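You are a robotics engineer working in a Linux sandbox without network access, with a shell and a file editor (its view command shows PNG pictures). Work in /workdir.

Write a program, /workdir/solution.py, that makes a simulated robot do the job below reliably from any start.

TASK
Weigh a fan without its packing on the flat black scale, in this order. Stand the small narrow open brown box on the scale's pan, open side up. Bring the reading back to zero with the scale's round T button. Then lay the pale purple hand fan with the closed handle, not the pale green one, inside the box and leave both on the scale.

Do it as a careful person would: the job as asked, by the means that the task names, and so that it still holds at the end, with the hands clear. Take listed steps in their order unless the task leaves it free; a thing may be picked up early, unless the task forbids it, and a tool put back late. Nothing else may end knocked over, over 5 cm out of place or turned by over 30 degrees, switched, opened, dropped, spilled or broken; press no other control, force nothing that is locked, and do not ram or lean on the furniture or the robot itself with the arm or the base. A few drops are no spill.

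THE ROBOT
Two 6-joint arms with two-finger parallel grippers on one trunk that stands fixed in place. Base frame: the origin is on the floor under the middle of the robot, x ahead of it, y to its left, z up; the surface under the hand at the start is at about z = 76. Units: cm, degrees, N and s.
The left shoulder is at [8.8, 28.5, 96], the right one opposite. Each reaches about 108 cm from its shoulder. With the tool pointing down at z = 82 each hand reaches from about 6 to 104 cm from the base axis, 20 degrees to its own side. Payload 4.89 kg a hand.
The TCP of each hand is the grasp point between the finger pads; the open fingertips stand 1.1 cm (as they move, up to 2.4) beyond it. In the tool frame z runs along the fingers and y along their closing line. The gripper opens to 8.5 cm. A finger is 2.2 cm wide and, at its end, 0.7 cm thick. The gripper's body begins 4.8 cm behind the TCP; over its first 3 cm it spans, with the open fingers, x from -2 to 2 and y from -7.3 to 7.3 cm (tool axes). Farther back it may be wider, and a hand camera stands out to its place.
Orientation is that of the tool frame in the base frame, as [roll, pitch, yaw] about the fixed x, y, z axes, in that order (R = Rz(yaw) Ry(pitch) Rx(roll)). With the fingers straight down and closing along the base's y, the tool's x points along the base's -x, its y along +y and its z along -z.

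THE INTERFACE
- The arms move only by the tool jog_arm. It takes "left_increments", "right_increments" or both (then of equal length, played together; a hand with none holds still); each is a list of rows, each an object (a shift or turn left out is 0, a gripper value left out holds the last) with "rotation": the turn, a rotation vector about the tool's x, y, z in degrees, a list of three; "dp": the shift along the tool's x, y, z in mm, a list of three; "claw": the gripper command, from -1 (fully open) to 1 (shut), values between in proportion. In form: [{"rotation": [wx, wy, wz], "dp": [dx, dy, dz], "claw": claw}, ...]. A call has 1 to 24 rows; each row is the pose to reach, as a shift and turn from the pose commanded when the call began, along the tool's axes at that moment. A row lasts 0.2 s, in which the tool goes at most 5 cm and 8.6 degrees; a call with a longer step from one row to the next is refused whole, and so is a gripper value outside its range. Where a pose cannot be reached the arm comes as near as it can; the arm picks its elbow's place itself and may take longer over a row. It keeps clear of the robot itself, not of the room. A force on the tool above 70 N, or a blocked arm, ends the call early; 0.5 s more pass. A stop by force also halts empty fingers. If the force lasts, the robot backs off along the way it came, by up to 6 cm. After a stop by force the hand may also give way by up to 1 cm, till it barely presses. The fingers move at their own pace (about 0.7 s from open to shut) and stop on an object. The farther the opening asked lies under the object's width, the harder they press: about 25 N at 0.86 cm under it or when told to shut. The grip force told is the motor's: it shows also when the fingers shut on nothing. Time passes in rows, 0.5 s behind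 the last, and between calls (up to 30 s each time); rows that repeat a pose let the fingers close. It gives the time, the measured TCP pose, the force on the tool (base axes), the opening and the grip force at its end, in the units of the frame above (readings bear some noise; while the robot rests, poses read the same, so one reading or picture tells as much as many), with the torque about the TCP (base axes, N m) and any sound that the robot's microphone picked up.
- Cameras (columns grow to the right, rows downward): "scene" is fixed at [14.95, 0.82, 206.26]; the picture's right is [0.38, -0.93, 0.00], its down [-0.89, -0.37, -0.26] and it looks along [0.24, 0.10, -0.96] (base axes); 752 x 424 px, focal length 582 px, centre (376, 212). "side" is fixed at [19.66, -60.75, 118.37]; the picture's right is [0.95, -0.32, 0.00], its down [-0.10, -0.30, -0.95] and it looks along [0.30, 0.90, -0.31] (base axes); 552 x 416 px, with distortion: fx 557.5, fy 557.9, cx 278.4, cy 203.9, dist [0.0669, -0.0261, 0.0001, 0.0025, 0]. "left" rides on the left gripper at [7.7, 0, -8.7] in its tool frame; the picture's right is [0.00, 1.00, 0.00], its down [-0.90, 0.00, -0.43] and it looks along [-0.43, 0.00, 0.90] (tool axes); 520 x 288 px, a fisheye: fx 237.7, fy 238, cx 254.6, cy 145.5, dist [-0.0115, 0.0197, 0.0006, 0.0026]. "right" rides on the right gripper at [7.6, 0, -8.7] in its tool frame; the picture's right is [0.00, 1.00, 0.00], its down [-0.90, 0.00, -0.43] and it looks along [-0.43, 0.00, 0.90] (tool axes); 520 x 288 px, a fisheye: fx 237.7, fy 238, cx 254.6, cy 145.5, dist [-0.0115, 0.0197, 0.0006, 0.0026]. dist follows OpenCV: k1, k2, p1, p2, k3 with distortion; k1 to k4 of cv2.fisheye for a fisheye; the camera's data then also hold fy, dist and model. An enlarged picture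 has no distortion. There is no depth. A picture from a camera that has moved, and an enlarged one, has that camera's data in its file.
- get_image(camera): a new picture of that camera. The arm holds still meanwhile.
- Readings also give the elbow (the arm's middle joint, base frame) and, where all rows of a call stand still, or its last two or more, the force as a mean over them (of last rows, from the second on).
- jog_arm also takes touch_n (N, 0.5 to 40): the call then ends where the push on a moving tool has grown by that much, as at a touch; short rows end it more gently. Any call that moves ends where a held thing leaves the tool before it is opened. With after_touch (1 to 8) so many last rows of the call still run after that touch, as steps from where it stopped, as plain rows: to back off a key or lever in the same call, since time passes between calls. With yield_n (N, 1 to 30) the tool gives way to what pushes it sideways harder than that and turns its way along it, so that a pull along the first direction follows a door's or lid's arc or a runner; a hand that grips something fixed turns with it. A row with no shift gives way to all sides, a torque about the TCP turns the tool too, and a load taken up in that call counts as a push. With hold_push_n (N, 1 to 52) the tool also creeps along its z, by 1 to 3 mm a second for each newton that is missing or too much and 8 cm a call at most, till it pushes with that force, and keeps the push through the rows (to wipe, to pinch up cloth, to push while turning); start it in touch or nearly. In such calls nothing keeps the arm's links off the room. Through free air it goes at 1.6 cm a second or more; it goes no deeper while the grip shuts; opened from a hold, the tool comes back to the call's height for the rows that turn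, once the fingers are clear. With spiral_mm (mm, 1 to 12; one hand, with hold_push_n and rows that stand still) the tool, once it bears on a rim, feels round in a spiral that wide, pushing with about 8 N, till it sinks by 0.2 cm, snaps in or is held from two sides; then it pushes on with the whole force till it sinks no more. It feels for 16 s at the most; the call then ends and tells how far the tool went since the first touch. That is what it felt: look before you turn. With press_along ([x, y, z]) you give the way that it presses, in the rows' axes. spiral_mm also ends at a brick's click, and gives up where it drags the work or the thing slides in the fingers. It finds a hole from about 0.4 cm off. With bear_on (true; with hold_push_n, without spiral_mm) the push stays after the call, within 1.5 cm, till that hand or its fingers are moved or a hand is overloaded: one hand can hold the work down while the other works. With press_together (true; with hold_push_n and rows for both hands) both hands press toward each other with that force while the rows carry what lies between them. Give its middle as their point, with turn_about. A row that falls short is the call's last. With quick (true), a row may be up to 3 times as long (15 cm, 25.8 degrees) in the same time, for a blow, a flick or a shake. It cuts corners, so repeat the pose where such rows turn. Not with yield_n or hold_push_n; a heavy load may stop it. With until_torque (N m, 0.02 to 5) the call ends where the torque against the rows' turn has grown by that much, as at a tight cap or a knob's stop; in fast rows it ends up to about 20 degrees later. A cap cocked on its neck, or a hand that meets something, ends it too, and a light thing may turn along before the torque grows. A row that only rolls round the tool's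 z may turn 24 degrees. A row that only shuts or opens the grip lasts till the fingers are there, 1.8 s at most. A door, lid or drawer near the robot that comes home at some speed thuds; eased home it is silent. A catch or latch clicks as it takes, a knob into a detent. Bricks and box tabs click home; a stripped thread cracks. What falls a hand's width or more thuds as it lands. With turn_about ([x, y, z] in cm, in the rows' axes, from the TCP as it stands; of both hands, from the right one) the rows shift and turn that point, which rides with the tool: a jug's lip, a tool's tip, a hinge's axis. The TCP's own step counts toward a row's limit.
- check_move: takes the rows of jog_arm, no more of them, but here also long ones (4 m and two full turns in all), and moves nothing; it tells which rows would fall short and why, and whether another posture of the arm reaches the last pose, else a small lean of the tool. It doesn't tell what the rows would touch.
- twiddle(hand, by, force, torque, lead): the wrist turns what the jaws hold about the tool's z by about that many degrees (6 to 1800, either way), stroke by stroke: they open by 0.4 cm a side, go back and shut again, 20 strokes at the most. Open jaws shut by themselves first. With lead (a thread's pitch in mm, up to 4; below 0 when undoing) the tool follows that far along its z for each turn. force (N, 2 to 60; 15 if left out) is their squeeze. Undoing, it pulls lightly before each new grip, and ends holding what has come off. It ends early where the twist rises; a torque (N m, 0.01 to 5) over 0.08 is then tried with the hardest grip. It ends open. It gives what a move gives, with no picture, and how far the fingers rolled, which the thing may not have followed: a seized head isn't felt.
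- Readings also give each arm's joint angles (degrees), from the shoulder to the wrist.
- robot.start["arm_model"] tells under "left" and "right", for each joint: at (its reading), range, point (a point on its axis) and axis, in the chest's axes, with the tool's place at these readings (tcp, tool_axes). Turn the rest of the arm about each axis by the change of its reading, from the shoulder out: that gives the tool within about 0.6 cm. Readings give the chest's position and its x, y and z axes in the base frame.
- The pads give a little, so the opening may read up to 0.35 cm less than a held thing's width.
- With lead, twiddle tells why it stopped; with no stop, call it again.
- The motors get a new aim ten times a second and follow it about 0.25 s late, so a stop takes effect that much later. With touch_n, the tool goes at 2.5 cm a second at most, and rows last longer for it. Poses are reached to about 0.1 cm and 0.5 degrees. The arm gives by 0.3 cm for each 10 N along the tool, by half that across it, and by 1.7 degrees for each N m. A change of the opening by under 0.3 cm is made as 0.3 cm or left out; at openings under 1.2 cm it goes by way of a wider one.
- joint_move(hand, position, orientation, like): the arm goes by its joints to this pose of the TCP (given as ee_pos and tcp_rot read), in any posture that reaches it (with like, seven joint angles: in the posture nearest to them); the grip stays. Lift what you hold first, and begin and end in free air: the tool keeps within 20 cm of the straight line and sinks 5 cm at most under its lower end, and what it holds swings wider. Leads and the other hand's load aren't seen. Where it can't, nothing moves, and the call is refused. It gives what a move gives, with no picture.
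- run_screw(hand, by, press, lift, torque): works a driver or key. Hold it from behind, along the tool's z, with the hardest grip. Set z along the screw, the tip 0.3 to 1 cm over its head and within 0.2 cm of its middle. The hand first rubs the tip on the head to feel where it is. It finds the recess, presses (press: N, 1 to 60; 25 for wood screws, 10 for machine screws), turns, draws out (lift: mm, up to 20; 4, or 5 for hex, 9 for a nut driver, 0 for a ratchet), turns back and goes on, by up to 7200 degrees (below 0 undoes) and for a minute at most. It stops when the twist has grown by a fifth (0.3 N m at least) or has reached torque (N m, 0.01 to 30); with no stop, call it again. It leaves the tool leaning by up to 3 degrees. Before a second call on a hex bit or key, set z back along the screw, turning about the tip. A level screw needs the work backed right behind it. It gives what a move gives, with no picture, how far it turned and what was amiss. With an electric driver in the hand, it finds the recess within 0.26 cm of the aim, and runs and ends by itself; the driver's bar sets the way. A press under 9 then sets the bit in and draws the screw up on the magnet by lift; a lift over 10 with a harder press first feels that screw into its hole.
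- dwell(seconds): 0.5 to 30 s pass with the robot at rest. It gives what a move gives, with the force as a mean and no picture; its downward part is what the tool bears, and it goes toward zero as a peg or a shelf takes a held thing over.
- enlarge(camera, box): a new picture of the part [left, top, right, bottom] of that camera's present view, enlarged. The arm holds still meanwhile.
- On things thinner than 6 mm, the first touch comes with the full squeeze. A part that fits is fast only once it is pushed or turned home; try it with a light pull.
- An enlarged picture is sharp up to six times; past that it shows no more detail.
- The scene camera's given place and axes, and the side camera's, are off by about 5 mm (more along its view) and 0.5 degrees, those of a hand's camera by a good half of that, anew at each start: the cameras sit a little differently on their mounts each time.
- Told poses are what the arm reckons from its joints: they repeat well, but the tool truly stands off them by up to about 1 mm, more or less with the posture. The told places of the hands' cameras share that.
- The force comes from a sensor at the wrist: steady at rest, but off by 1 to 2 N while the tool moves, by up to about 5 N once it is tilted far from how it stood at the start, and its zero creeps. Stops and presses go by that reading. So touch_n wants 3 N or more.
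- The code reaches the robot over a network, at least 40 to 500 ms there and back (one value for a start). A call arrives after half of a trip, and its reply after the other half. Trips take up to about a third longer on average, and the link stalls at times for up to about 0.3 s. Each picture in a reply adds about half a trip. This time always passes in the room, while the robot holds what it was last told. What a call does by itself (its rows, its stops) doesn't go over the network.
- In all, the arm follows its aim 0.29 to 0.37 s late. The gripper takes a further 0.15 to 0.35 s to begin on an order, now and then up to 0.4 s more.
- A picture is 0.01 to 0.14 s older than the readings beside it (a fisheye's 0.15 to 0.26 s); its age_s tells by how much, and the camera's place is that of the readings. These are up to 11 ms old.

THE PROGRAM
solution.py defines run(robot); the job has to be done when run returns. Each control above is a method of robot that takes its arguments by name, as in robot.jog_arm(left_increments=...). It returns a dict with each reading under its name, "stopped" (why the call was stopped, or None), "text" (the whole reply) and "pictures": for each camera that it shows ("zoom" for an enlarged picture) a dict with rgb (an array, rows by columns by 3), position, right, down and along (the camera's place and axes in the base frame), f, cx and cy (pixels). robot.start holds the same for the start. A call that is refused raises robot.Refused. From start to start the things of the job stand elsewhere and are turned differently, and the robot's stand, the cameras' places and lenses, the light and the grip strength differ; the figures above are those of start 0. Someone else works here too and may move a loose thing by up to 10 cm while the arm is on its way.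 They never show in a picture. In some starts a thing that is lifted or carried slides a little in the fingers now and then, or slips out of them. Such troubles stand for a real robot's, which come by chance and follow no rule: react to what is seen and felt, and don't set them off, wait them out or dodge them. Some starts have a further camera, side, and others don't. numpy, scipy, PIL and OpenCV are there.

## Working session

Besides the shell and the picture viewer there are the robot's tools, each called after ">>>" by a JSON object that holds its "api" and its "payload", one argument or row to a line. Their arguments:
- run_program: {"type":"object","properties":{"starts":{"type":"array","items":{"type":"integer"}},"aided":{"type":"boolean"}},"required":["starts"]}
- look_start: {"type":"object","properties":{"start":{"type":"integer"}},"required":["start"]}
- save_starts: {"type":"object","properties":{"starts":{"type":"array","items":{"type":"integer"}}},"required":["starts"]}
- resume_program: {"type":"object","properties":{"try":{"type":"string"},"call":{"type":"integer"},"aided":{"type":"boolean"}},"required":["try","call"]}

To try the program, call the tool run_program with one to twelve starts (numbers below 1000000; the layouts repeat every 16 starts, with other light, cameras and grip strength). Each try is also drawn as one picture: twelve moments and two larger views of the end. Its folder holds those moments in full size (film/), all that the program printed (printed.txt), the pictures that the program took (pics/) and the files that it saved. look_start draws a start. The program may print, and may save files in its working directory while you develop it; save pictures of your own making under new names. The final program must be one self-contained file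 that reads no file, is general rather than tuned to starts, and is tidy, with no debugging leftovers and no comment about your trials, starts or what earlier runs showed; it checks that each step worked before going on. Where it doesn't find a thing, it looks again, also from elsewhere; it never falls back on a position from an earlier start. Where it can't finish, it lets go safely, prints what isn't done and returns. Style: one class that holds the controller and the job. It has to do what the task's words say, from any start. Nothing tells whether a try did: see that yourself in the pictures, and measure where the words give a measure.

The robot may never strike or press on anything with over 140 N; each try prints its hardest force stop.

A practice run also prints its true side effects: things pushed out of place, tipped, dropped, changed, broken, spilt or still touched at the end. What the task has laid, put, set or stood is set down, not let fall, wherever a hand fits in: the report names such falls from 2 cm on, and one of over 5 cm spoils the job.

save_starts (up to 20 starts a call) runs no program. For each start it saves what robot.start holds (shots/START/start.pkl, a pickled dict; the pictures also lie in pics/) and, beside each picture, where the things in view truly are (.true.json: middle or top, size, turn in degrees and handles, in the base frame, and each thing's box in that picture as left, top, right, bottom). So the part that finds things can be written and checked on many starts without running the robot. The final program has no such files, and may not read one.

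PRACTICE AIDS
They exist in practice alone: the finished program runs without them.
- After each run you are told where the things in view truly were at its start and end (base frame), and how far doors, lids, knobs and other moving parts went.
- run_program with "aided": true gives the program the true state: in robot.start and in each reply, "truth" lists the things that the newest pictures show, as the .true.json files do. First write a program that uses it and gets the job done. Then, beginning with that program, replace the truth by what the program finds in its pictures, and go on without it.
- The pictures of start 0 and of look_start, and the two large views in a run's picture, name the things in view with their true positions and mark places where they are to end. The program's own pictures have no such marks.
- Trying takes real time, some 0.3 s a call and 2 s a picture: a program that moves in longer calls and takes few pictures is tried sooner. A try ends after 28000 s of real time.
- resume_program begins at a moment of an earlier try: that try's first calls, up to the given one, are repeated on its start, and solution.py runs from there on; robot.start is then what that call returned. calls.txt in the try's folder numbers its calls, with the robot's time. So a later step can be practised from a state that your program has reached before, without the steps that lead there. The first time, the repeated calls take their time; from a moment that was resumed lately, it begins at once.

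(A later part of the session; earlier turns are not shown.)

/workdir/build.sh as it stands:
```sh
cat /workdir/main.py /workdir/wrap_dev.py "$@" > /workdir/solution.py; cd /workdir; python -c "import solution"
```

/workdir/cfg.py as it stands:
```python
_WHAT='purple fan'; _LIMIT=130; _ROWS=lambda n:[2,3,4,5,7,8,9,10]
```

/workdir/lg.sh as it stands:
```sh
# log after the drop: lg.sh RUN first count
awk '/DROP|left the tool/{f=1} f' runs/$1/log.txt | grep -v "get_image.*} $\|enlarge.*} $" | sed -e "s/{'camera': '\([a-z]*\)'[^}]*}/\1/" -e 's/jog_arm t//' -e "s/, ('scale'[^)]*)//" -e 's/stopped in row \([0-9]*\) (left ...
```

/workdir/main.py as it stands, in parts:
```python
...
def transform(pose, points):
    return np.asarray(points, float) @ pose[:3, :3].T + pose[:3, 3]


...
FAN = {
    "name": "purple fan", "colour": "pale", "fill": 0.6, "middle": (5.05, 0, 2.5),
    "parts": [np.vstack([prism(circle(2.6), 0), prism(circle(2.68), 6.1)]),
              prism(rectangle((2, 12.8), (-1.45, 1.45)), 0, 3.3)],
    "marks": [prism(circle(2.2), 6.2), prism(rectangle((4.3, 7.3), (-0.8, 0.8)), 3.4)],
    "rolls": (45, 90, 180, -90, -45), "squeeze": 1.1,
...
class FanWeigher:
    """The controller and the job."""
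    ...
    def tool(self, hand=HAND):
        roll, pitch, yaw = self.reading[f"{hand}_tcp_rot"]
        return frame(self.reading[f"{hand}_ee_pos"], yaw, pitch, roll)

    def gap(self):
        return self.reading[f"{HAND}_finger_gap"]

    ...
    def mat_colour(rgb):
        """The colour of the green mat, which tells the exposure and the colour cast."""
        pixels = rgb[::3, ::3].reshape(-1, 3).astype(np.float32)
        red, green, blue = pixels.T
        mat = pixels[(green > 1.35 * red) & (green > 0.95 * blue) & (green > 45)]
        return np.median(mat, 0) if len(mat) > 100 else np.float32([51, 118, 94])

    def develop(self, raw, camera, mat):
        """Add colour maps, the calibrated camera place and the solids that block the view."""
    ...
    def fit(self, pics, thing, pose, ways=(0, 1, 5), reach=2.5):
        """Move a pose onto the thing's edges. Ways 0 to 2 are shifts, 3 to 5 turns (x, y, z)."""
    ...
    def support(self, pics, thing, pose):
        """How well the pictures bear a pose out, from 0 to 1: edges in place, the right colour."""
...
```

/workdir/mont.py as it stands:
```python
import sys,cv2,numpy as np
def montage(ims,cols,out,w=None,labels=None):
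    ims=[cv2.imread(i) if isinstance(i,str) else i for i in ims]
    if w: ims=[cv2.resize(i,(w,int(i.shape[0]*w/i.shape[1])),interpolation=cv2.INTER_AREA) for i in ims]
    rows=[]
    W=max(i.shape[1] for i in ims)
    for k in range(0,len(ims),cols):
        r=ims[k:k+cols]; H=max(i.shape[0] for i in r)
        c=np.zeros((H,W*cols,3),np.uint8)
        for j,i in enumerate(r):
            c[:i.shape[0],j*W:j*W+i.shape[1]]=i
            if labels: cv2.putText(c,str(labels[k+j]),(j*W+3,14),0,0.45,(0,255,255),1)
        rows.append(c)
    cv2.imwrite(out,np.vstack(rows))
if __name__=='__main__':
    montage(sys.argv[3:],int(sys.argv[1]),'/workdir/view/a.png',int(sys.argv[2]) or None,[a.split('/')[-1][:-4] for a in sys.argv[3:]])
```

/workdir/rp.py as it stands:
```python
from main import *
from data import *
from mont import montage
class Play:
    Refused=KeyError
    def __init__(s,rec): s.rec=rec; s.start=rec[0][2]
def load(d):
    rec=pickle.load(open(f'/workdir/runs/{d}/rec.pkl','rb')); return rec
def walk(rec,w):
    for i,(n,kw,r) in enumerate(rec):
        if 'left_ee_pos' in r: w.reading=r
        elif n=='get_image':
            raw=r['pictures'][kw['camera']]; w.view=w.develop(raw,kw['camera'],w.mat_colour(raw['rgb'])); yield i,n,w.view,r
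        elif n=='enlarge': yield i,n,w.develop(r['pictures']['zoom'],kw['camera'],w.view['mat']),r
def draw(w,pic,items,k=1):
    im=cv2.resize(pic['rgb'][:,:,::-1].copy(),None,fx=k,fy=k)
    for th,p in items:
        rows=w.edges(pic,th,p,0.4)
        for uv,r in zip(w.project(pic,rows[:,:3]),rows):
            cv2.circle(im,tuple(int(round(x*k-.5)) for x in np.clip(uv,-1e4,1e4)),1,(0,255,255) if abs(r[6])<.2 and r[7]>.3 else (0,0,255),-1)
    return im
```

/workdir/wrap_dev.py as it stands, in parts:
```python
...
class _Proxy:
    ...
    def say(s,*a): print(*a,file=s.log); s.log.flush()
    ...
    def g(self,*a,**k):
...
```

```bash
cd /workdir && python summ.py 017
```

```text
32 DROP5 [60.9,-0.2,81.3],-2.0,0 [56.7,16.9,78.2],-177.0,88 F.28 F.24 F.26 TUMBF0.90 t89 B1.00 o.82 S.99 cF.90 L0.31 ASIDE F.89 B1.00 o.77 S.99 z.94/68 cF.99 h.95t0 h.97t0 cB.98 L0.12 F.69 F.87 B1.00 o1.80 S.99 z.59/152
33 DROP7 [65.7,-4.6,81.3],-1.0,0 [65.5,0.8,88.0],-121.0,0 F.21 F.34 F.13 TUMBF0.81 t0 B.99 o2.04 S1.00 cF.98 L0.25 ASIDE F.90 B1.00 o.78 S.99 z.93/66 cF.99 h.95t1 h.96t0 cB.98 L0.23 F.69 F.84 F.85 B1.00 o1.77 S.99 z.61/73
34 DROP3 [66.1,-0.7,81.3],179.0,0 [64.6,11.5,79.2],179.0,0 F.93 B1.00 o.75 S.99 z.94/139 cF.95 h.94t1 h.95t1 cB.98 L0.29 F.71 F.87 B1.00 o1.93 S.99 z.58/152
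35 DROP3 [65.7,-5.2,81.3],0.0,0 [62.7,11.2,78.2],-167.0,88 F.35 F.22 F.30 TUMBF0.87 t88 B1.00 o.80 S1.00 cF.91 L0.52 ASIDE F.91 B1.00 o.83 S.99 z.94/72 cF.99 h.96t0 h.95t0 cB.97 L0.17 F.69 F.85 B1.00 o1.72 S.99 z.58/139
36 DROP7 [70.9,-4.7,81.3],176.0,0 [71.8,2.0,88.0],-132.0,0 F.32 F.28 F.21 TUMBF0.75 t0 B.97 o1.82 S1.00 cF.98 L0.28 ASIDE F.92 B1.00 o.82 S.99 z.95/51 cF1.00 h.96t4 h.95t3 cB.98 L0.31 F.72 F.88 B1.00 o1.65 S.92 z.59/129
37 DROP8 [66.1,-4.8,81.3],-1.0,0 [65.9,0.0,88.0],-116.0,0 F.28 F.38 F.37 TUMBF0.83 t1 B.98 o2.34 S.99 cF.99 L-0.05 ASIDE F.95 B1.00 o.77 S.98 z.93/60 cF.98 h.98t1 h.94t1 cB.98 L0.05 F.67 F.83 F.86 B1.00 o1.67 S.99 z.61/71
38 DROP5 [71.1,-6.3,81.3],-1.0,0 [66.7,8.5,78.2],-179.0,88 F.34 F.30 F.29 TUMBF0.89 t88 B1.00 o.77 S.98 cF.90 !!set_aside F.94 B.98 o.80 S1.00 z.93/53 cF.97 h.96t1 h.95t1 cB.94 L0.51 F.67 F.84 F.85 B.97 o1.59 S1.00 z.62/62
```

```bash
cd /workdir && cp main.py old/main_v5.py; sh lg.sh 017_start38 1 60 | grep -A14 "confirm .purple" | head -18; python - <<'E'
import pickle
rec=pickle.load(open('/workdir/runs/017_start38/rec.pkl','rb'))
for i,(n,kw,r) in enumerate(rec):
    if 'left the tool' in (r.get('stopped') or '') : print(i,r['stopped'], r['left_finger_force'])
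E
```

```text
   >> confirm [purple fan] -> <71.82 5.62 78.86 y122.0 t88> 0.90 0.0s
97  156.2 [71.35, 10.36, 83.47] [176.0, -2.2, 91.8] F [0.2, -0.2, 0.0] gap 8.52  
98  159.2 [71.61, 10.42, 79.47] [176.0, -2.2, 91.8] F [0.1, 0.0, 0.5] gap 8.52  
99  161.1 [71.63, 10.47, 79.5] [175.9, -2.6, 92.2] F [0.9, 1.1, 1.0] gap 5.4  
   >> pick [purple fan] -> None  0.1s
100  162.7 [71.53, 10.49, 94.49] [175.6, -2.4, 92.2] F [0.7, -0.1, 0.2] gap 4.32 stopped in row 5 (left hand): the held thing left the tool; the commanded pose i 
   !! set_aside [] the purple fan slipped out of the fingers
101  164.3 [71.54, 10.49, 94.48] [175.7, -2.5, 92.2] F [0.5, 0.2, 0.2] gap 4.83  
102  167.2 [71.18, 10.28, 99.46] [175.7, -2.5, 92.2] F [0.2, 0.3, 0.0] gap 4.83  
103  169.2 [71.18, 10.28, 99.45] [175.7, -2.5, 92.2] F [0.1, 0.4, 0.1] gap 8.52  
104  170.6 [71.18, 10.28, 99.45] [175.7, -2.5, 92.2] F [0.3, 0.3, 0.0] gap 8.52  
105  172.2 [71.11, 10.29, 105.99] [179.7, 0.1, 92.1] F [0.3, 0.2, 0.0] gap 8.52  
106  173.7 [66.71, 7.91, 106.05] [-179.8, 0.1, 89.8] F [0.3, 0.1, 0.1] gap 8.52  
107 get_image left [('n box', [71.1, -6.3, 81.3], -1.0, 0), ('d fan', [67.2, 11.6, 79.2], -162.0, 0), ('d fan', [69.0, 29.0, 79.2], 180.0, 0)]
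108  175.8 [66.98, 11.68, 105.96] [-179.8, 0.0, 90.2] F [0.3, 0.1, 0.3] gap 8.52  
--
   >> confirm [purple fan] -> <71.90 13.15 76.00 y-162.0 t0> 0.97 0.1s
121  188.1 [71.92, 13.18, 85.83] [179.6, 0.2, 108.3] F [0.2, 0.0, 0.2] gap 8.52  
68 the held thing left the tool 0.0
100 stopped in row 5 (left hand): the held thing left the tool; the commanded pose is now the measured one 0.1
```

```bash
cd /workdir && cat > hook_drop.py <<'E'

class _Stop(BaseException): pass
_st={'done':False}
def _HOOK(p,name,kw):
    w=p.w; what,mode,k=_CASES[min(_CASES,key=lambda c:norm(np.array(c)-p.start['left_ee_pos']))]
    if _st['done']:
        if len(p.rec)>_st['done']+170: raise _Stop()
        return
    if name!='jog_arm' or not w.held or what not in w.held['name']: return
    rows=kw['left_increments']; d=np.array(rows[-1].get('dp',[0,0,0]))/10
    if mode in('down','rim'):
        if 'touch_n' not in kw: return
    elif mode=='lift': pass
    elif norm(d[:2])<5 or norm(transform(w.tool(),d)[:2]-w.seen['scale'][:2,3])>10: return
    k=min(k,len(rows)-1); rows=(rows+rows[-1:]*3)[:k+4]
    if mode!='rim': rows[k]=dict(rows[k],claw=1-2*(w.gap()+0.3)/8.5)
    kw['left_increments']=rows; _st['done']=len(p.rec); p.say('   ** DROP at row',k,'of',len(rows))
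    return 'touch' if mode=='rim' else 'the held thing left the tool'
_run=run
def run(robot):
    try: _run(robot)
    except _Stop: print('stopped by the hook')
E
cat > cases.py <<'E'
import sys,pickle,os
c={}
for a in sys.argv[1:]:
    s,what,mode,k=a.split(','); c[tuple(pickle.load(open(f'/workdir/shots/{s}/start.pkl','rb'))['left_ee_pos'])]=(what,mode,int(k))
assert len(c)==len(sys.argv)-1
open('/workdir/cfg.py','w').write('_CASES=%r\n'%c); os.system('sh /workdir/build.sh hook_drop.py cfg.py')
E
python cases.py 39,fan,across,9 40,fan,across,10 41,fan,across,11 42,fan,rim,4 43,box,across,1
```

```text
(no output)
```

>>> {"api": "run_program", "payload": {
  "starts": [39,40,41,42,43],
  "aided": true
}}

```text
start 39: the program ran to its end; ended at 264 s after 149 calls; force stops 0; side effects: none; picture: runs/018_start39/film.png
truly, at the start (base frame, cm): fan box middle [34.0, 26.5, 79.5], turned -125.0 degrees; bench scale pan top [65.8, 0.0, 77.8], turned -90.0 degrees; bench scale tare button middle [55.4, -5.5, 77.9], slid to -0.0 (shut 0.0, open 0.2); finished fan middle [66.0, 17.6, 79.2], turned -176.0 degrees; fan box top [34.0, 26.5, 76.1], turned -125.0 degrees; vane wheel middle [76.0, 53.0, 98.5], turned to 0.0 degrees (shut 0.0, open 360.0); handle cover middle [61.1, 34.0, 79.0], turned 180.0 degrees; finished fan middle [64.0, 34.0, 79.2], turned 180.0 degrees; bench scale middle [64.0, 0.0, 76.9], turned -90.0 degrees; zero key middle [53.8, 69.5, 78.5], slid to -0.0 (shut 0.0, open 0.2); rubber stamp middle [71.0, -17.0, 79.9], turned -90.0 degrees; air tester switch middle [65.6, 70.0, 81.1], turned to 0.0 degrees (shut 0.0, open 90.0); handle cover middle [63.1, 17.4, 79.0], turned -176.0 degrees; lot card middle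 [58.0, -20.0, 76.1], turned -90.0 degrees; tally counter middle [55.0, 72.0, 77.1], turned -90.0 degrees; count key middle [53.8, 73.6, 78.5], slid to -0.0 (shut 0.0, open 0.2)
truly, at the end (base frame, cm): fan box middle [65.8, -0.3, 81.3], turned -180.0 degrees; bench scale pan top [65.8, 0.0, 77.8], turned -90.0 degrees; bench scale tare button middle [55.4, -5.5, 77.9], slid to -0.0 (shut 0.0, open 0.2); finished fan middle [65.9, -1.0, 81.4], turned -90.0 degrees; fan box top [65.8, -0.3, 77.9], turned -180.0 degrees; purple fan power button middle [65.9, -5.0, 81.6], slid to -0.0 (shut 0.0, open 0.1); handle cover middle [65.9, -3.9, 81.1], turned -90.0 degrees; bench scale middle [64.0, 0.0, 76.9], turned -90.0 degrees; rubber stamp middle [71.0, -17.0, 79.9], turned -90.0 degrees; lot card middle [58.0, -20.0, 76.1], turned -90.0 degrees; handle cover middle [61.1, 34.0, 79.0], turned 180.0 degrees; finished fan middle [64.0, 34.0, 79.2], turned 180.0 degrees
truly, parts that move: bench scale tare button slides from 0 (shut) to 2 (open) mm: -0 at the start, -0 to 1.5 on the way, -0 at the end; vane wheel turns from 0 (shut) to 360 (open) degrees: 0 at the start, 0 to 0 on the way, 0 at the end; zero key slides from 0 (shut) to 2 (open) mm: -0 at the start, -0 to -0 on the way, -0 at the end; air tester switch turns from 0 (shut) to 90 (open) degrees: 0 at the start, 0 to 0 on the way, 0 at the end; count key slides from 0 (shut) to 2 (open) mm: -0 at the start, -0 to -0 on the way, -0 at the end; purple fan power button slides from 0 (shut) to 1 (open) mm: -0 at the start, -0 to -0 on the way, -0 at the end; green fan power button slides from 0 (shut) to 1 (open) mm: -0 at the start, -0 to -0 on the way, -0 at the end; fan impeller turns from 0 (shut) to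 360 (open) degrees: -0 at the start, -7.1 to -0 on the way, -7.1 at the end
Trouble: the purple fan slipped out of the fingers.
Done.
t 264.1 150 calls

start 40: the program ran to its end; ended at 138 s after 88 calls; force stops 0; side effects: none; picture: runs/018_start40/film.png
truly, at the start (base frame, cm): fan box middle [38.4, 27.1, 79.5], turned 66.0 degrees; bench scale pan top [65.8, -10.0, 77.8], turned -90.0 degrees; bench scale tare button middle [55.4, -15.5, 77.9], slid to -0.0 (shut 0.0, open 0.2); finished fan middle [66.0, 7.6, 79.2], turned -176.0 degrees; fan box top [38.4, 27.1, 76.1], turned 66.0 degrees; vane wheel middle [76.0, 43.0, 98.5], turned to 0.0 degrees (shut 0.0, open 360.0); green fan power button middle [60.1, 24.0, 79.4], slid to -0.0 (shut 0.0, open 0.1); handle cover middle [61.1, 24.0, 79.0], turned 180.0 degrees; finished fan middle [64.0, 24.0, 79.2], turned 180.0 degrees; air tester switch middle [65.6, 60.0, 81.1], turned to 0.0 degrees (shut 0.0, open 90.0); bench scale middle [64.0, -10.0, 76.9], turned -90.0 degrees; purple fan power button middle [62.1, 7.4, 79.4], slid to -0.0 (shut 0.0, open 0.1); handle cover middle [63.1, 7.4, 79.0], turned -176.0 degrees; zero key middle [53.8, 59.5, 78.5], slid to -0.0 (shut 0.0, open 0.2); lot card middle [58.0, -30.0, 76.1], turned -90.0 degrees; rubber stamp middle [71.0, -27.0, 79.9], turned -90.0 degrees
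truly, at the end (base frame, cm): fan box middle [66.3, -10.1, 81.3], turned -2.0 degrees; bench scale pan top [65.8, -10.0, 77.8], turned -90.0 degrees; bench scale tare button middle [55.4, -15.5, 77.9], slid to -0.0 (shut 0.0, open 0.2); finished fan middle [66.0, -9.5, 81.4], turned -101.0 degrees; fan box top [66.3, -10.1, 77.9], turned -2.0 degrees; purple fan power button middle [65.2, -13.3, 81.6], slid to -0.0 (shut 0.0, open 0.1); handle cover middle [65.5, -12.3, 81.1], turned -101.0 degrees; bench scale middle [64.0, -10.0, 76.9], turned -90.0 degrees; rubber stamp middle [71.0, -27.0, 79.9], turned -90.0 degrees; lot card middle [58.0, -30.0, 76.1], turned -90.0 degrees; handle cover middle [61.1, 24.0, 79.0], turned 180.0 degrees; ink pad middle [69.0, -45.0, 76.8], turned -90.0 degrees; finished fan middle [64.0, 24.0, 79.2], turned 180.0 degrees; box lid middle [91.0, 12.0, 77.0], turned -90.0 degrees
truly, parts that move: bench scale tare button slides from 0 (shut) to 2 (open) mm: -0 at the start, -0 to 1.5 on the way, -0 at the end; vane wheel turns from 0 (shut) to 360 (open) degrees: 0 at the start, 0 to 0 on the way, 0 at the end; green fan power button slides from 0 (shut) to 1 (open) mm: -0 at the start, -0 to -0 on the way, -0 at the end; air tester switch turns from 0 (shut) to 90 (open) degrees: 0 at the start, 0 to 0 on the way, 0 at the end; purple fan power button slides from 0 (shut) to 1 (open) mm: -0 at the start, -0 to -0 on the way, -0 at the end; zero key slides from 0 (shut) to 2 (open) mm: -0 at the start, -0 to -0 on the way, -0 at the end; count key slides from 0 (shut) to 2 (open) mm: -0 at the start, -0 to -0 on the way, -0 at the end; fan impeller turns from 0 (shut) to 360 (open) degrees: -0 at the start, -4.9 to -0 on the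 way, -4.9 at the end
Trouble: the purple fan slipped out of the fingers.
Done.
t 138.1 89 calls

start 41: the program ran to its end; ended at 137 s after 88 calls; force stops 0; side effects: none; picture: runs/018_start41/film.png
truly, at the start (base frame, cm): fan box middle [37.5, 5.9, 79.5], turned -111.0 degrees; bench scale pan top [65.8, 0.0, 77.8], turned -90.0 degrees; bench scale tare button middle [55.4, -5.5, 77.9], slid to -0.0 (shut 0.0, open 0.2); finished fan middle [66.0, 17.6, 79.2], turned -176.0 degrees; fan box top [37.5, 5.9, 76.1], turned -111.0 degrees; green fan power button middle [60.1, 34.0, 79.4], slid to -0.0 (shut 0.0, open 0.1); handle cover middle [61.1, 34.0, 79.0], turned 180.0 degrees; finished fan middle [64.0, 34.0, 79.2], turned 180.0 degrees; rubber stamp middle [71.0, -17.0, 79.9], turned -90.0 degrees; purple fan power button middle [62.1, 17.4, 79.4], slid to -0.0 (shut 0.0, open 0.1); handle cover middle [63.1, 17.4, 79.0], turned -176.0 degrees; ink pad middle [69.0, -35.0, 76.8], turned -90.0 degrees; lot card middle [58.0, -20.0, 76.1], turned -90.0 degrees; air tester switch middle [65.6, 70.0, 81.1], turned to 0.0 degrees (shut 0.0, open 90.0); zero key middle [53.8, 69.5, 78.5], slid to -0.0 (shut 0.0, open 0.2); box lid middle [91.0, 22.0, 77.0], turned -90.0 degrees
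truly, at the end (base frame, cm): fan box middle [66.3, 0.4, 81.3], turned 177.0 degrees; bench scale pan top [65.8, 0.0, 77.8], turned -90.0 degrees; bench scale tare button middle [55.4, -5.5, 77.9], slid to -0.0 (shut 0.0, open 0.2); finished fan middle [66.6, 0.1, 81.4], turned -98.0 degrees; fan box top [66.3, 0.4, 77.9], turned 177.0 degrees; purple fan power button middle [66.0, -3.8, 81.6], slid to -0.0 (shut 0.0, open 0.1); handle cover middle [66.2, -2.8, 81.1], turned -98.0 degrees; bench scale middle [64.0, 0.0, 76.9], turned -90.0 degrees; rubber stamp middle [71.0, -17.0, 79.9], turned -90.0 degrees; lot card middle [58.0, -20.0, 76.1], turned -90.0 degrees; handle cover middle [61.1, 34.0, 79.0], turned 180.0 degrees; finished fan middle [64.0, 34.0, 79.2], turned 180.0 degrees; box lid middle [91.0, 22.0, 77.0], turned -90.0 degrees
truly, parts that move: bench scale tare button slides from 0 (shut) to 2 (open) mm: -0 at the start, -0 to 1.5 on the way, -0 at the end; green fan power button slides from 0 (shut) to 1 (open) mm: -0 at the start, -0 to -0 on the way, -0 at the end; purple fan power button slides from 0 (shut) to 1 (open) mm: -0 at the start, -0 to -0 on the way, -0 at the end; air tester switch turns from 0 (shut) to 90 (open) degrees: 0 at the start, 0 to 0 on the way, 0 at the end; zero key slides from 0 (shut) to 2 (open) mm: -0 at the start, -0 to -0 on the way, -0 at the end; fan impeller turns from 0 (shut) to 360 (open) degrees: -0 at the start, -5.9 to -0 on the way, -5.9 at the end; fan impeller turns from 0 (shut) to 360 (open) degrees: -0 at the start, -0 to -0 on the way, -0 at the end; fan impeller turns from 0 (shut) to 360 (open) degrees: 0 at the start, 0 to 0 on the way, 0 at the end
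Trouble: the purple fan slipped out of the fingers.
Done.
t 136.6 89 calls

start 42: the program ran to its end; ended at 265 s after 164 calls; force stops 0; side effects: none; picture: runs/018_start42/film.png
truly, at the start (base frame, cm): fan box middle [41.6, 1.4, 79.5], turned 161.0 degrees; bench scale pan top [70.8, -5.0, 77.8], turned -90.0 degrees; bench scale tare button middle [60.4, -10.5, 77.9], slid to -0.0 (shut 0.0, open 0.2); finished fan middle [71.0, 12.6, 79.2], turned -176.0 degrees; fan box top [41.6, 1.4, 76.1], turned 161.0 degrees; handle cover middle [66.1, 29.0, 79.0], turned 180.0 degrees; finished fan middle [69.0, 29.0, 79.2], turned 180.0 degrees; vane wheel middle [81.0, 48.0, 98.5], turned to 0.0 degrees (shut 0.0, open 360.0); lot card middle [63.0, -25.0, 76.1], turned -90.0 degrees; rubber stamp middle [76.0, -22.0, 79.9], turned -90.0 degrees; purple fan power button middle [67.1, 12.4, 79.4], slid to -0.0 (shut 0.0, open 0.1); handle cover middle [68.1, 12.4, 79.0], turned -176.0 degrees; bench scale middle [69.0, -5.0, 76.9], turned -90.0 degrees; fan impeller middle [76.0, 13.0, 78.3], turned to -0.0 degrees (shut 0.0, open 360.0); ink pad middle [74.0, -40.0, 76.8], turned -90.0 degrees; zero key middle [58.8, 64.5, 78.5], slid to -0.0 (shut 0.0, open 0.2)
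truly, at the end (base frame, cm): fan box middle [70.8, -5.2, 81.3], turned -179.0 degrees; bench scale pan top [70.8, -5.0, 77.8], turned -90.0 degrees; bench scale tare button middle [60.4, -10.5, 77.9], slid to -0.0 (shut 0.0, open 0.2); finished fan middle [70.9, -5.9, 81.4], turned -90.0 degrees; fan box top [70.8, -5.2, 77.9], turned -179.0 degrees; purple fan power button middle [70.9, -9.9, 81.6], slid to -0.0 (shut 0.0, open 0.1); handle cover middle [70.9, -8.8, 81.1], turned -90.0 degrees; fan impeller middle [70.9, -0.9, 80.5], turned to -5.8 degrees (shut 0.0, open 360.0); bench scale middle [69.0, -5.0, 76.9], turned -90.0 degrees; rubber stamp middle [76.0, -22.0, 79.9], turned -90.0 degrees; lot card middle [63.0, -25.0, 76.1], turned -90.0 degrees; handle cover middle [66.1, 29.0, 79.0], turned 180.0 degrees; finished fan middle [69.0, 29.0, 79.2], turned 180.0 degrees; box lid middle [96.0, 17.0, 77.0], turned -90.0 degrees
truly, parts that move: bench scale tare button slides from 0 (shut) to 2 (open) mm: -0 at the start, -0 to 1.5 on the way, -0 at the end; vane wheel turns from 0 (shut) to 360 (open) degrees: 0 at the start, 0 to 0 on the way, 0 at the end; purple fan power button slides from 0 (shut) to 1 (open) mm: -0 at the start, -0 to -0 on the way, -0 at the end; fan impeller turns from 0 (shut) to 360 (open) degrees: -0 at the start, -7.6 to 1 on the way, -5.8 at the end; zero key slides from 0 (shut) to 2 (open) mm: -0 at the start, -0 to -0 on the way, -0 at the end; air tester switch turns from 0 (shut) to 90 (open) degrees: 0 at the start, 0 to 0 on the way, 0 at the end; green fan power button slides from 0 (shut) to 1 (open) mm: -0 at the start, -0 to -0 on the way, -0 at the end; fan impeller turns from 0 (shut) to 360 (open) degrees: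 -0 at the start, -0 to -0 on the way, -0 at the end
Trouble: the box isn't where it was seen.
Trouble: the box slipped out of the fingers.
Trouble: the fan met the rim of the box.
Done.
t 265.2 165 calls

start 43: the program ran to its end; ended at 226 s after 127 calls; force stops 0; side effects: none; picture: runs/018_start43/film.png
truly, at the start (base frame, cm): fan box middle [41.9, -9.0, 79.5], turned 75.0 degrees; bench scale pan top [65.8, -10.0, 77.8], turned -90.0 degrees; bench scale tare button middle [55.4, -15.5, 77.9], slid to -0.0 (shut 0.0, open 0.2); finished fan middle [66.0, 7.6, 79.2], turned -176.0 degrees; fan box top [41.9, -9.0, 76.1], turned 75.0 degrees; rubber stamp middle [71.0, -27.0, 79.9], turned -90.0 degrees; lot card middle [58.0, -30.0, 76.1], turned -90.0 degrees; ink pad middle [69.0, -45.0, 76.8], turned -90.0 degrees; purple fan power button middle [62.1, 7.4, 79.4], slid to -0.0 (shut 0.0, open 0.1); green fan power button middle [60.1, 24.0, 79.4], slid to -0.0 (shut 0.0, open 0.1); handle cover middle [63.1, 7.4, 79.0], turned -176.0 degrees; handle cover middle [61.1, 24.0, 79.0], turned 180.0 degrees; bench scale middle [64.0, -10.0, 76.9], turned -90.0 degrees; finished fan middle [64.0, 24.0, 79.2], turned 180.0 degrees; shipping carton middle [101.2, -28.5, 85.5], turned -90.0 degrees
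truly, at the end (base frame, cm): fan box middle [65.7, -10.2, 81.3], turned 0.0 degrees; bench scale pan top [65.8, -10.0, 77.8], turned -90.0 degrees; bench scale tare button middle [55.4, -15.5, 77.9], slid to -0.0 (shut 0.0, open 0.2); finished fan middle [65.9, -10.9, 81.4], turned -90.0 degrees; fan box top [65.7, -10.2, 77.9], turned 0.0 degrees; purple fan power button middle [65.9, -14.8, 81.6], slid to -0.0 (shut 0.0, open 0.1); handle cover middle [65.9, -13.8, 81.1], turned -90.0 degrees; bench scale middle [64.0, -10.0, 76.9], turned -90.0 degrees; rubber stamp middle [71.0, -27.0, 79.9], turned -90.0 degrees; lot card middle [58.0, -30.0, 76.1], turned -90.0 degrees; green fan power button middle [60.1, 24.0, 79.4], slid to -0.0 (shut 0.0, open 0.1); ink pad middle [69.0, -45.0, 76.8], turned -90.0 degrees; handle cover middle [61.1, 24.0, 79.0], turned 180.0 degrees; finished fan middle [64.0, 24.0, 79.2], turned 180.0 degrees; box lid middle [91.0, 12.0, 77.0], turned -90.0 degrees
truly, parts that move: bench scale tare button slides from 0 (shut) to 2 (open) mm: -0 at the start, -0 to 1.6 on the way, -0 at the end; purple fan power button slides from 0 (shut) to 1 (open) mm: -0 at the start, -0 to -0 on the way, -0 at the end; green fan power button slides from 0 (shut) to 1 (open) mm: -0 at the start, -0 to -0 on the way, -0 at the end; vane wheel turns from 0 (shut) to 360 (open) degrees: 0 at the start, 0 to 0 on the way, 0 at the end; fan impeller turns from 0 (shut) to 360 (open) degrees: -0 at the start, -7.6 to -0 on the way, -7.6 at the end; fan impeller turns from 0 (shut) to 360 (open) degrees: -0 at the start, -0 to -0 on the way, -0 at the end; fan impeller turns from 0 (shut) to 360 (open) degrees: 0 at the start, 0 to 0 on the way, 0 at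 the end; fan impeller turns from 0 (shut) to 360 (open) degrees: -0 at the start, -0 to -0 on the way, -0 at the end
Trouble: the box slipped out of the fingers.
Done.
t 225.7 128 calls
```

```bash
cd /workdir && python summ.py 018
```

```text
39 DROP9 [65.8,-0.2,81.3],180.0,0 [65.6,3.3,88.0],-106.0,0 F.27 F.40 F.39 TUMBF0.84 t1 B.97 o2.12 S.99 cF.98 L0.10 ASIDE F.86 B1.00 o.86 S1.00 z.93/89 cF.99 h.96t1 h.96t0 cB.96 L0.28 F.72 F.87 B1.00 o1.80 S.99 z.59/154
40 DROP10 [66.3,-10.1,81.3],-2.0,0 [66.0,-9.5,81.4],-101.0,0 F.70 F.87 B1.00 o1.78 S.99 z.58/150
41 DROP11 [66.3,0.4,81.3],177.0,0 [66.6,0.1,81.4],-98.0,0 F.69 F.87 B1.00 o1.71 S.93 z.58/157
42 DROP4 [70.8,-4.9,81.3],-180.0,0 [70.8,-5.0,93.3],-89.0,0 L0.37 ASIDE F.98 B1.00 o.72 S1.00 z.93/76 cF.99 h.95t3 h.95t5 cB.98 L1.07 F.68 F.88 B1.00 o1.73 S1.00 z.59/156
43 DROP1 [51.2,-9.7,80.8],0.0,27 [66.0,7.6,79.2],-176.0,0 F.99 B.20 B.48 B.54 TUMBB0.92 t28 o.86 S1.00 cB1.00 L0.24 F.97 B1.00 o.83 S.99 cS.96 L-0.17 z.94/136 cF.95 h.97t0 h.96t0 cB.96 L0.21 F.71 F.91 B1.00 o1.67 S1.00 z.58/146
```

```bash
cd /workdir && python - <<'E'
import pickle,re
for d in ['018_start42','015_start21','018_start39']:
    rec=pickle.load(open(f'runs/{d}/rec.pkl','rb'))
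    L=open(f'runs/{d}/log.txt').read().split('\n')
    k=[j for j,l in enumerate(L) if '>> lower' in l][-1]; i=int(L[k-1].split()[0])
    print(d,[l[18:] for l in L if '>> fan_in_hand' in l][-2:])
    for j in range(i-4,i+3):
        r=rec[j][2]
        if 'left_ee_pos' in r: print(j,r['left_ee_pos'],r['left_contact_force'],r['left_ft_torque'],r['left_finger_gap'],r['left_finger_force'],bool(r['stopped']))
E
```

```text
018_start42 ['[] -> <0.10 -0.20 5.83 y93.0 t180> [0.95 <49.53 9.88 88.26 y170.4 t3>] 0.1s', '[] -> <0.38 -0.11 6.09 y98.2 t180> [0.95 <70.93 0.72 87.96 y-94.9 t5>] 0.1s']
140 [70.7, -0.19, 94.08] [-0.4, 0.4, -1.4] [-0.01, -0.06, 0.01] 5.47 38.5 False
141 [70.72, -0.16, 87.54] [0.0, 0.3, -1.2] [0.02, 0.01, 0.01] 5.47 39.2 False
142 [70.75, -1.26, 87.48] [-0.3, 0.4, -1.6] [0.01, -0.04, -0.01] 5.47 39.3 False
143 [70.76, -1.28, 85.49] [-0.5, 0.0, 0.2] [-0.08, 0.01, -0.05] 5.47 38.5 True
144 [70.78, -1.21, 85.36] [-0.5, 0.7, -0.3] [-0.13, -0.04, -0.02] 5.45 38.8 True
145 [70.79, -1.24, 85.36] [-0.4, 0.1, -0.2] [-0.01, -0.06, -0.01] 5.92 0.1 False
146 [70.74, -1.22, 90.39] [-0.2, 0.2, -0.2] [-0.03, -0.02, -0.01] 5.92 0.0 False
015_start21 ['[] -> <0.33 0.14 5.95 y90.1 t180> [0.97 <71.64 13.03 88.13 y-175.8 t4>] 0.1s', '[] -> <0.25 0.14 5.93 y90.6 t180> [0.95 <65.92 0.04 88.22 y-90.1 t4>] 0.1s']
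112 [65.97, -0.31, 94.11] [-0.6, 0.6, -1.9] [-0.03, -0.09, 0.0] 5.47 34.7 False
113 [66.06, -0.34, 87.31] [-0.5, 0.7, -1.7] [-0.03, -0.07, 0.01] 5.47 34.7 False
114 [65.91, -1.3, 87.31] [-0.5, 0.8, -1.9] [-0.05, -0.07, -0.01] 5.47 34.8 False
115 [65.98, -1.23, 85.02] [0.1, 0.4, -1.6] [-0.14, -0.06, 0.03] 5.47 34.9 True
116 [66.0, -1.31, 84.98] [-0.8, 0.7, -1.3] [-0.22, -0.1, -0.03] 5.47 34.8 True
117 [66.01, -1.3, 84.97] [-1.0, 0.8, -0.8] [-0.12, -0.14, -0.01] 5.96 0.0 False
118 [65.99, -1.28, 89.99] [-0.9, 0.8, -0.9] [-0.12, -0.14, -0.01] 5.96 0.1 False
018_start39 ['[] -> <0.11 0.13 5.58 y90.1 t180> [0.96 <42.08 6.70 88.48 y-179.9 t1>] 0.1s', '[] -> <0.04 0.14 5.54 y90.0 t180> [0.96 <65.81 4.80 88.48 y-90.2 t0>] 0.1s']
126 [65.94, 4.74, 94.15] [-0.9, -0.1, -1.4] [0.07, -0.16, 0.01] 5.35 21.2 False
127 [65.97, 4.82, 86.9] [-0.7, 0.5, -1.2] [0.0, -0.13, 0.01] 5.35 21.5 False
128 [65.91, 3.8, 86.95] [-0.5, 0.4, -1.4] [0.01, -0.08, 0.01] 5.35 22.0 False
129 [65.94, 3.79, 84.02] [-1.0, -0.3, 0.0] [0.07, -0.17, 0.03] 5.35 21.4 True
130 [65.93, 3.81, 84.04] [-0.8, 0.3, 0.4] [-0.02, -0.11, 0.02] 5.76 0.2 False
131 [66.04, 3.75, 89.03] [-1.2, 0.3, -0.4] [-0.05, -0.17, 0.0] 5.76 0.0 False
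```

```bash
cd /workdir && cat > t13.py <<'E'
from rp import *
import re
for d in sorted(os.listdir('runs')):
    if d[:3] not in('015','017','018'): continue
    lines=open(f'runs/{d}/log.txt').read().split('\n')
    idx=[int(lines[k-1].split()[0]) for k,l in enumerate(lines) if '>> fan_in_hand' in l]
    rec=load(d); w=FanWeigher(Play(rec))
    sh=[l for l in lines if '>> calibrate' in l]
    w.camera_shift=np.array([float(x) for x in sh[0].split('None [')[1].split(']')[0].split()])
    out=[]
    for i in idx[-2:]:
        w.reading=[r for n,kw,r in rec[:i] if 'left_ee_pos' in r][-1]
        raw=rec[i][2]['pictures']['left']; pic=w.develop(raw,'left',w.mat_colour(raw['rgb']))
        f=max((w.fit([pic],FAN,w.tool()@inv(g.pose),range(6),2) for g in FAN['grips'][:2]),key=lambda p:w.support([pic],FAN,p))
        e=Rotation.from_matrix(f[:3,:3]).as_euler('xyz',degrees=True)
        t=[t for t in rec[i][2]['truth'] if t['name']=='finished fan' and t['centre'][2]>85]
        out.append('r%5.1f p%5.1f true %s'%(e[0],e[1],t[0]['tilt'] if t else None))
    print(d,' | '.join(out),[l for l in lines if '>> lower' in l][-1].split('->')[1][:6])
E
python t13.py
```

```text
015_start20 r -3.1 p  0.6 true 4 | r -4.6 p  0.6 true 5  0.38 
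015_start21 r  0.6 p  4.0 true 4 | r  0.9 p  3.7 true 4  0.85 
015_start24 r  0.5 p -0.2 true 0  -0.14
017_start32 r  0.3 p -0.3 true 0 | r  0.2 p  0.3 true 1  0.12 
017_start33 r  0.6 p -0.4 true 0 | r  0.2 p  0.3 true 1  0.23 
017_start34 r  0.4 p  0.5 true 0 | r  0.3 p  0.3 true 0  0.29 
017_start35 r  0.2 p -0.3 true 0 | r  0.2 p  0.2 true 1  0.17 
017_start36 r  3.6 p  0.1 true 3 | r  3.4 p  0.8 true 3  0.31 
017_start37 r  1.0 p -0.0 true 0 | r  1.2 p  0.4 true 0  0.05 
017_start38 r  0.6 p  0.1 true 0 | r  0.7 p -0.6 true 1  0.51 
018_start39 r  0.8 p -0.6 true 0 | r  0.4 p  0.2 true 0  0.28 
018_start40 r  0.5 p  0.1 true 0  -0.22
018_start41 r  0.2 p  0.2 true 0  -0.17
018_start42 r  3.1 p  0.0 true 3 | r  0.1 p  5.3 true 5  1.07 
018_start43 r  0.4 p  0.0 true 0 | r  0.2 p  0.0 true 0  0.21 
```

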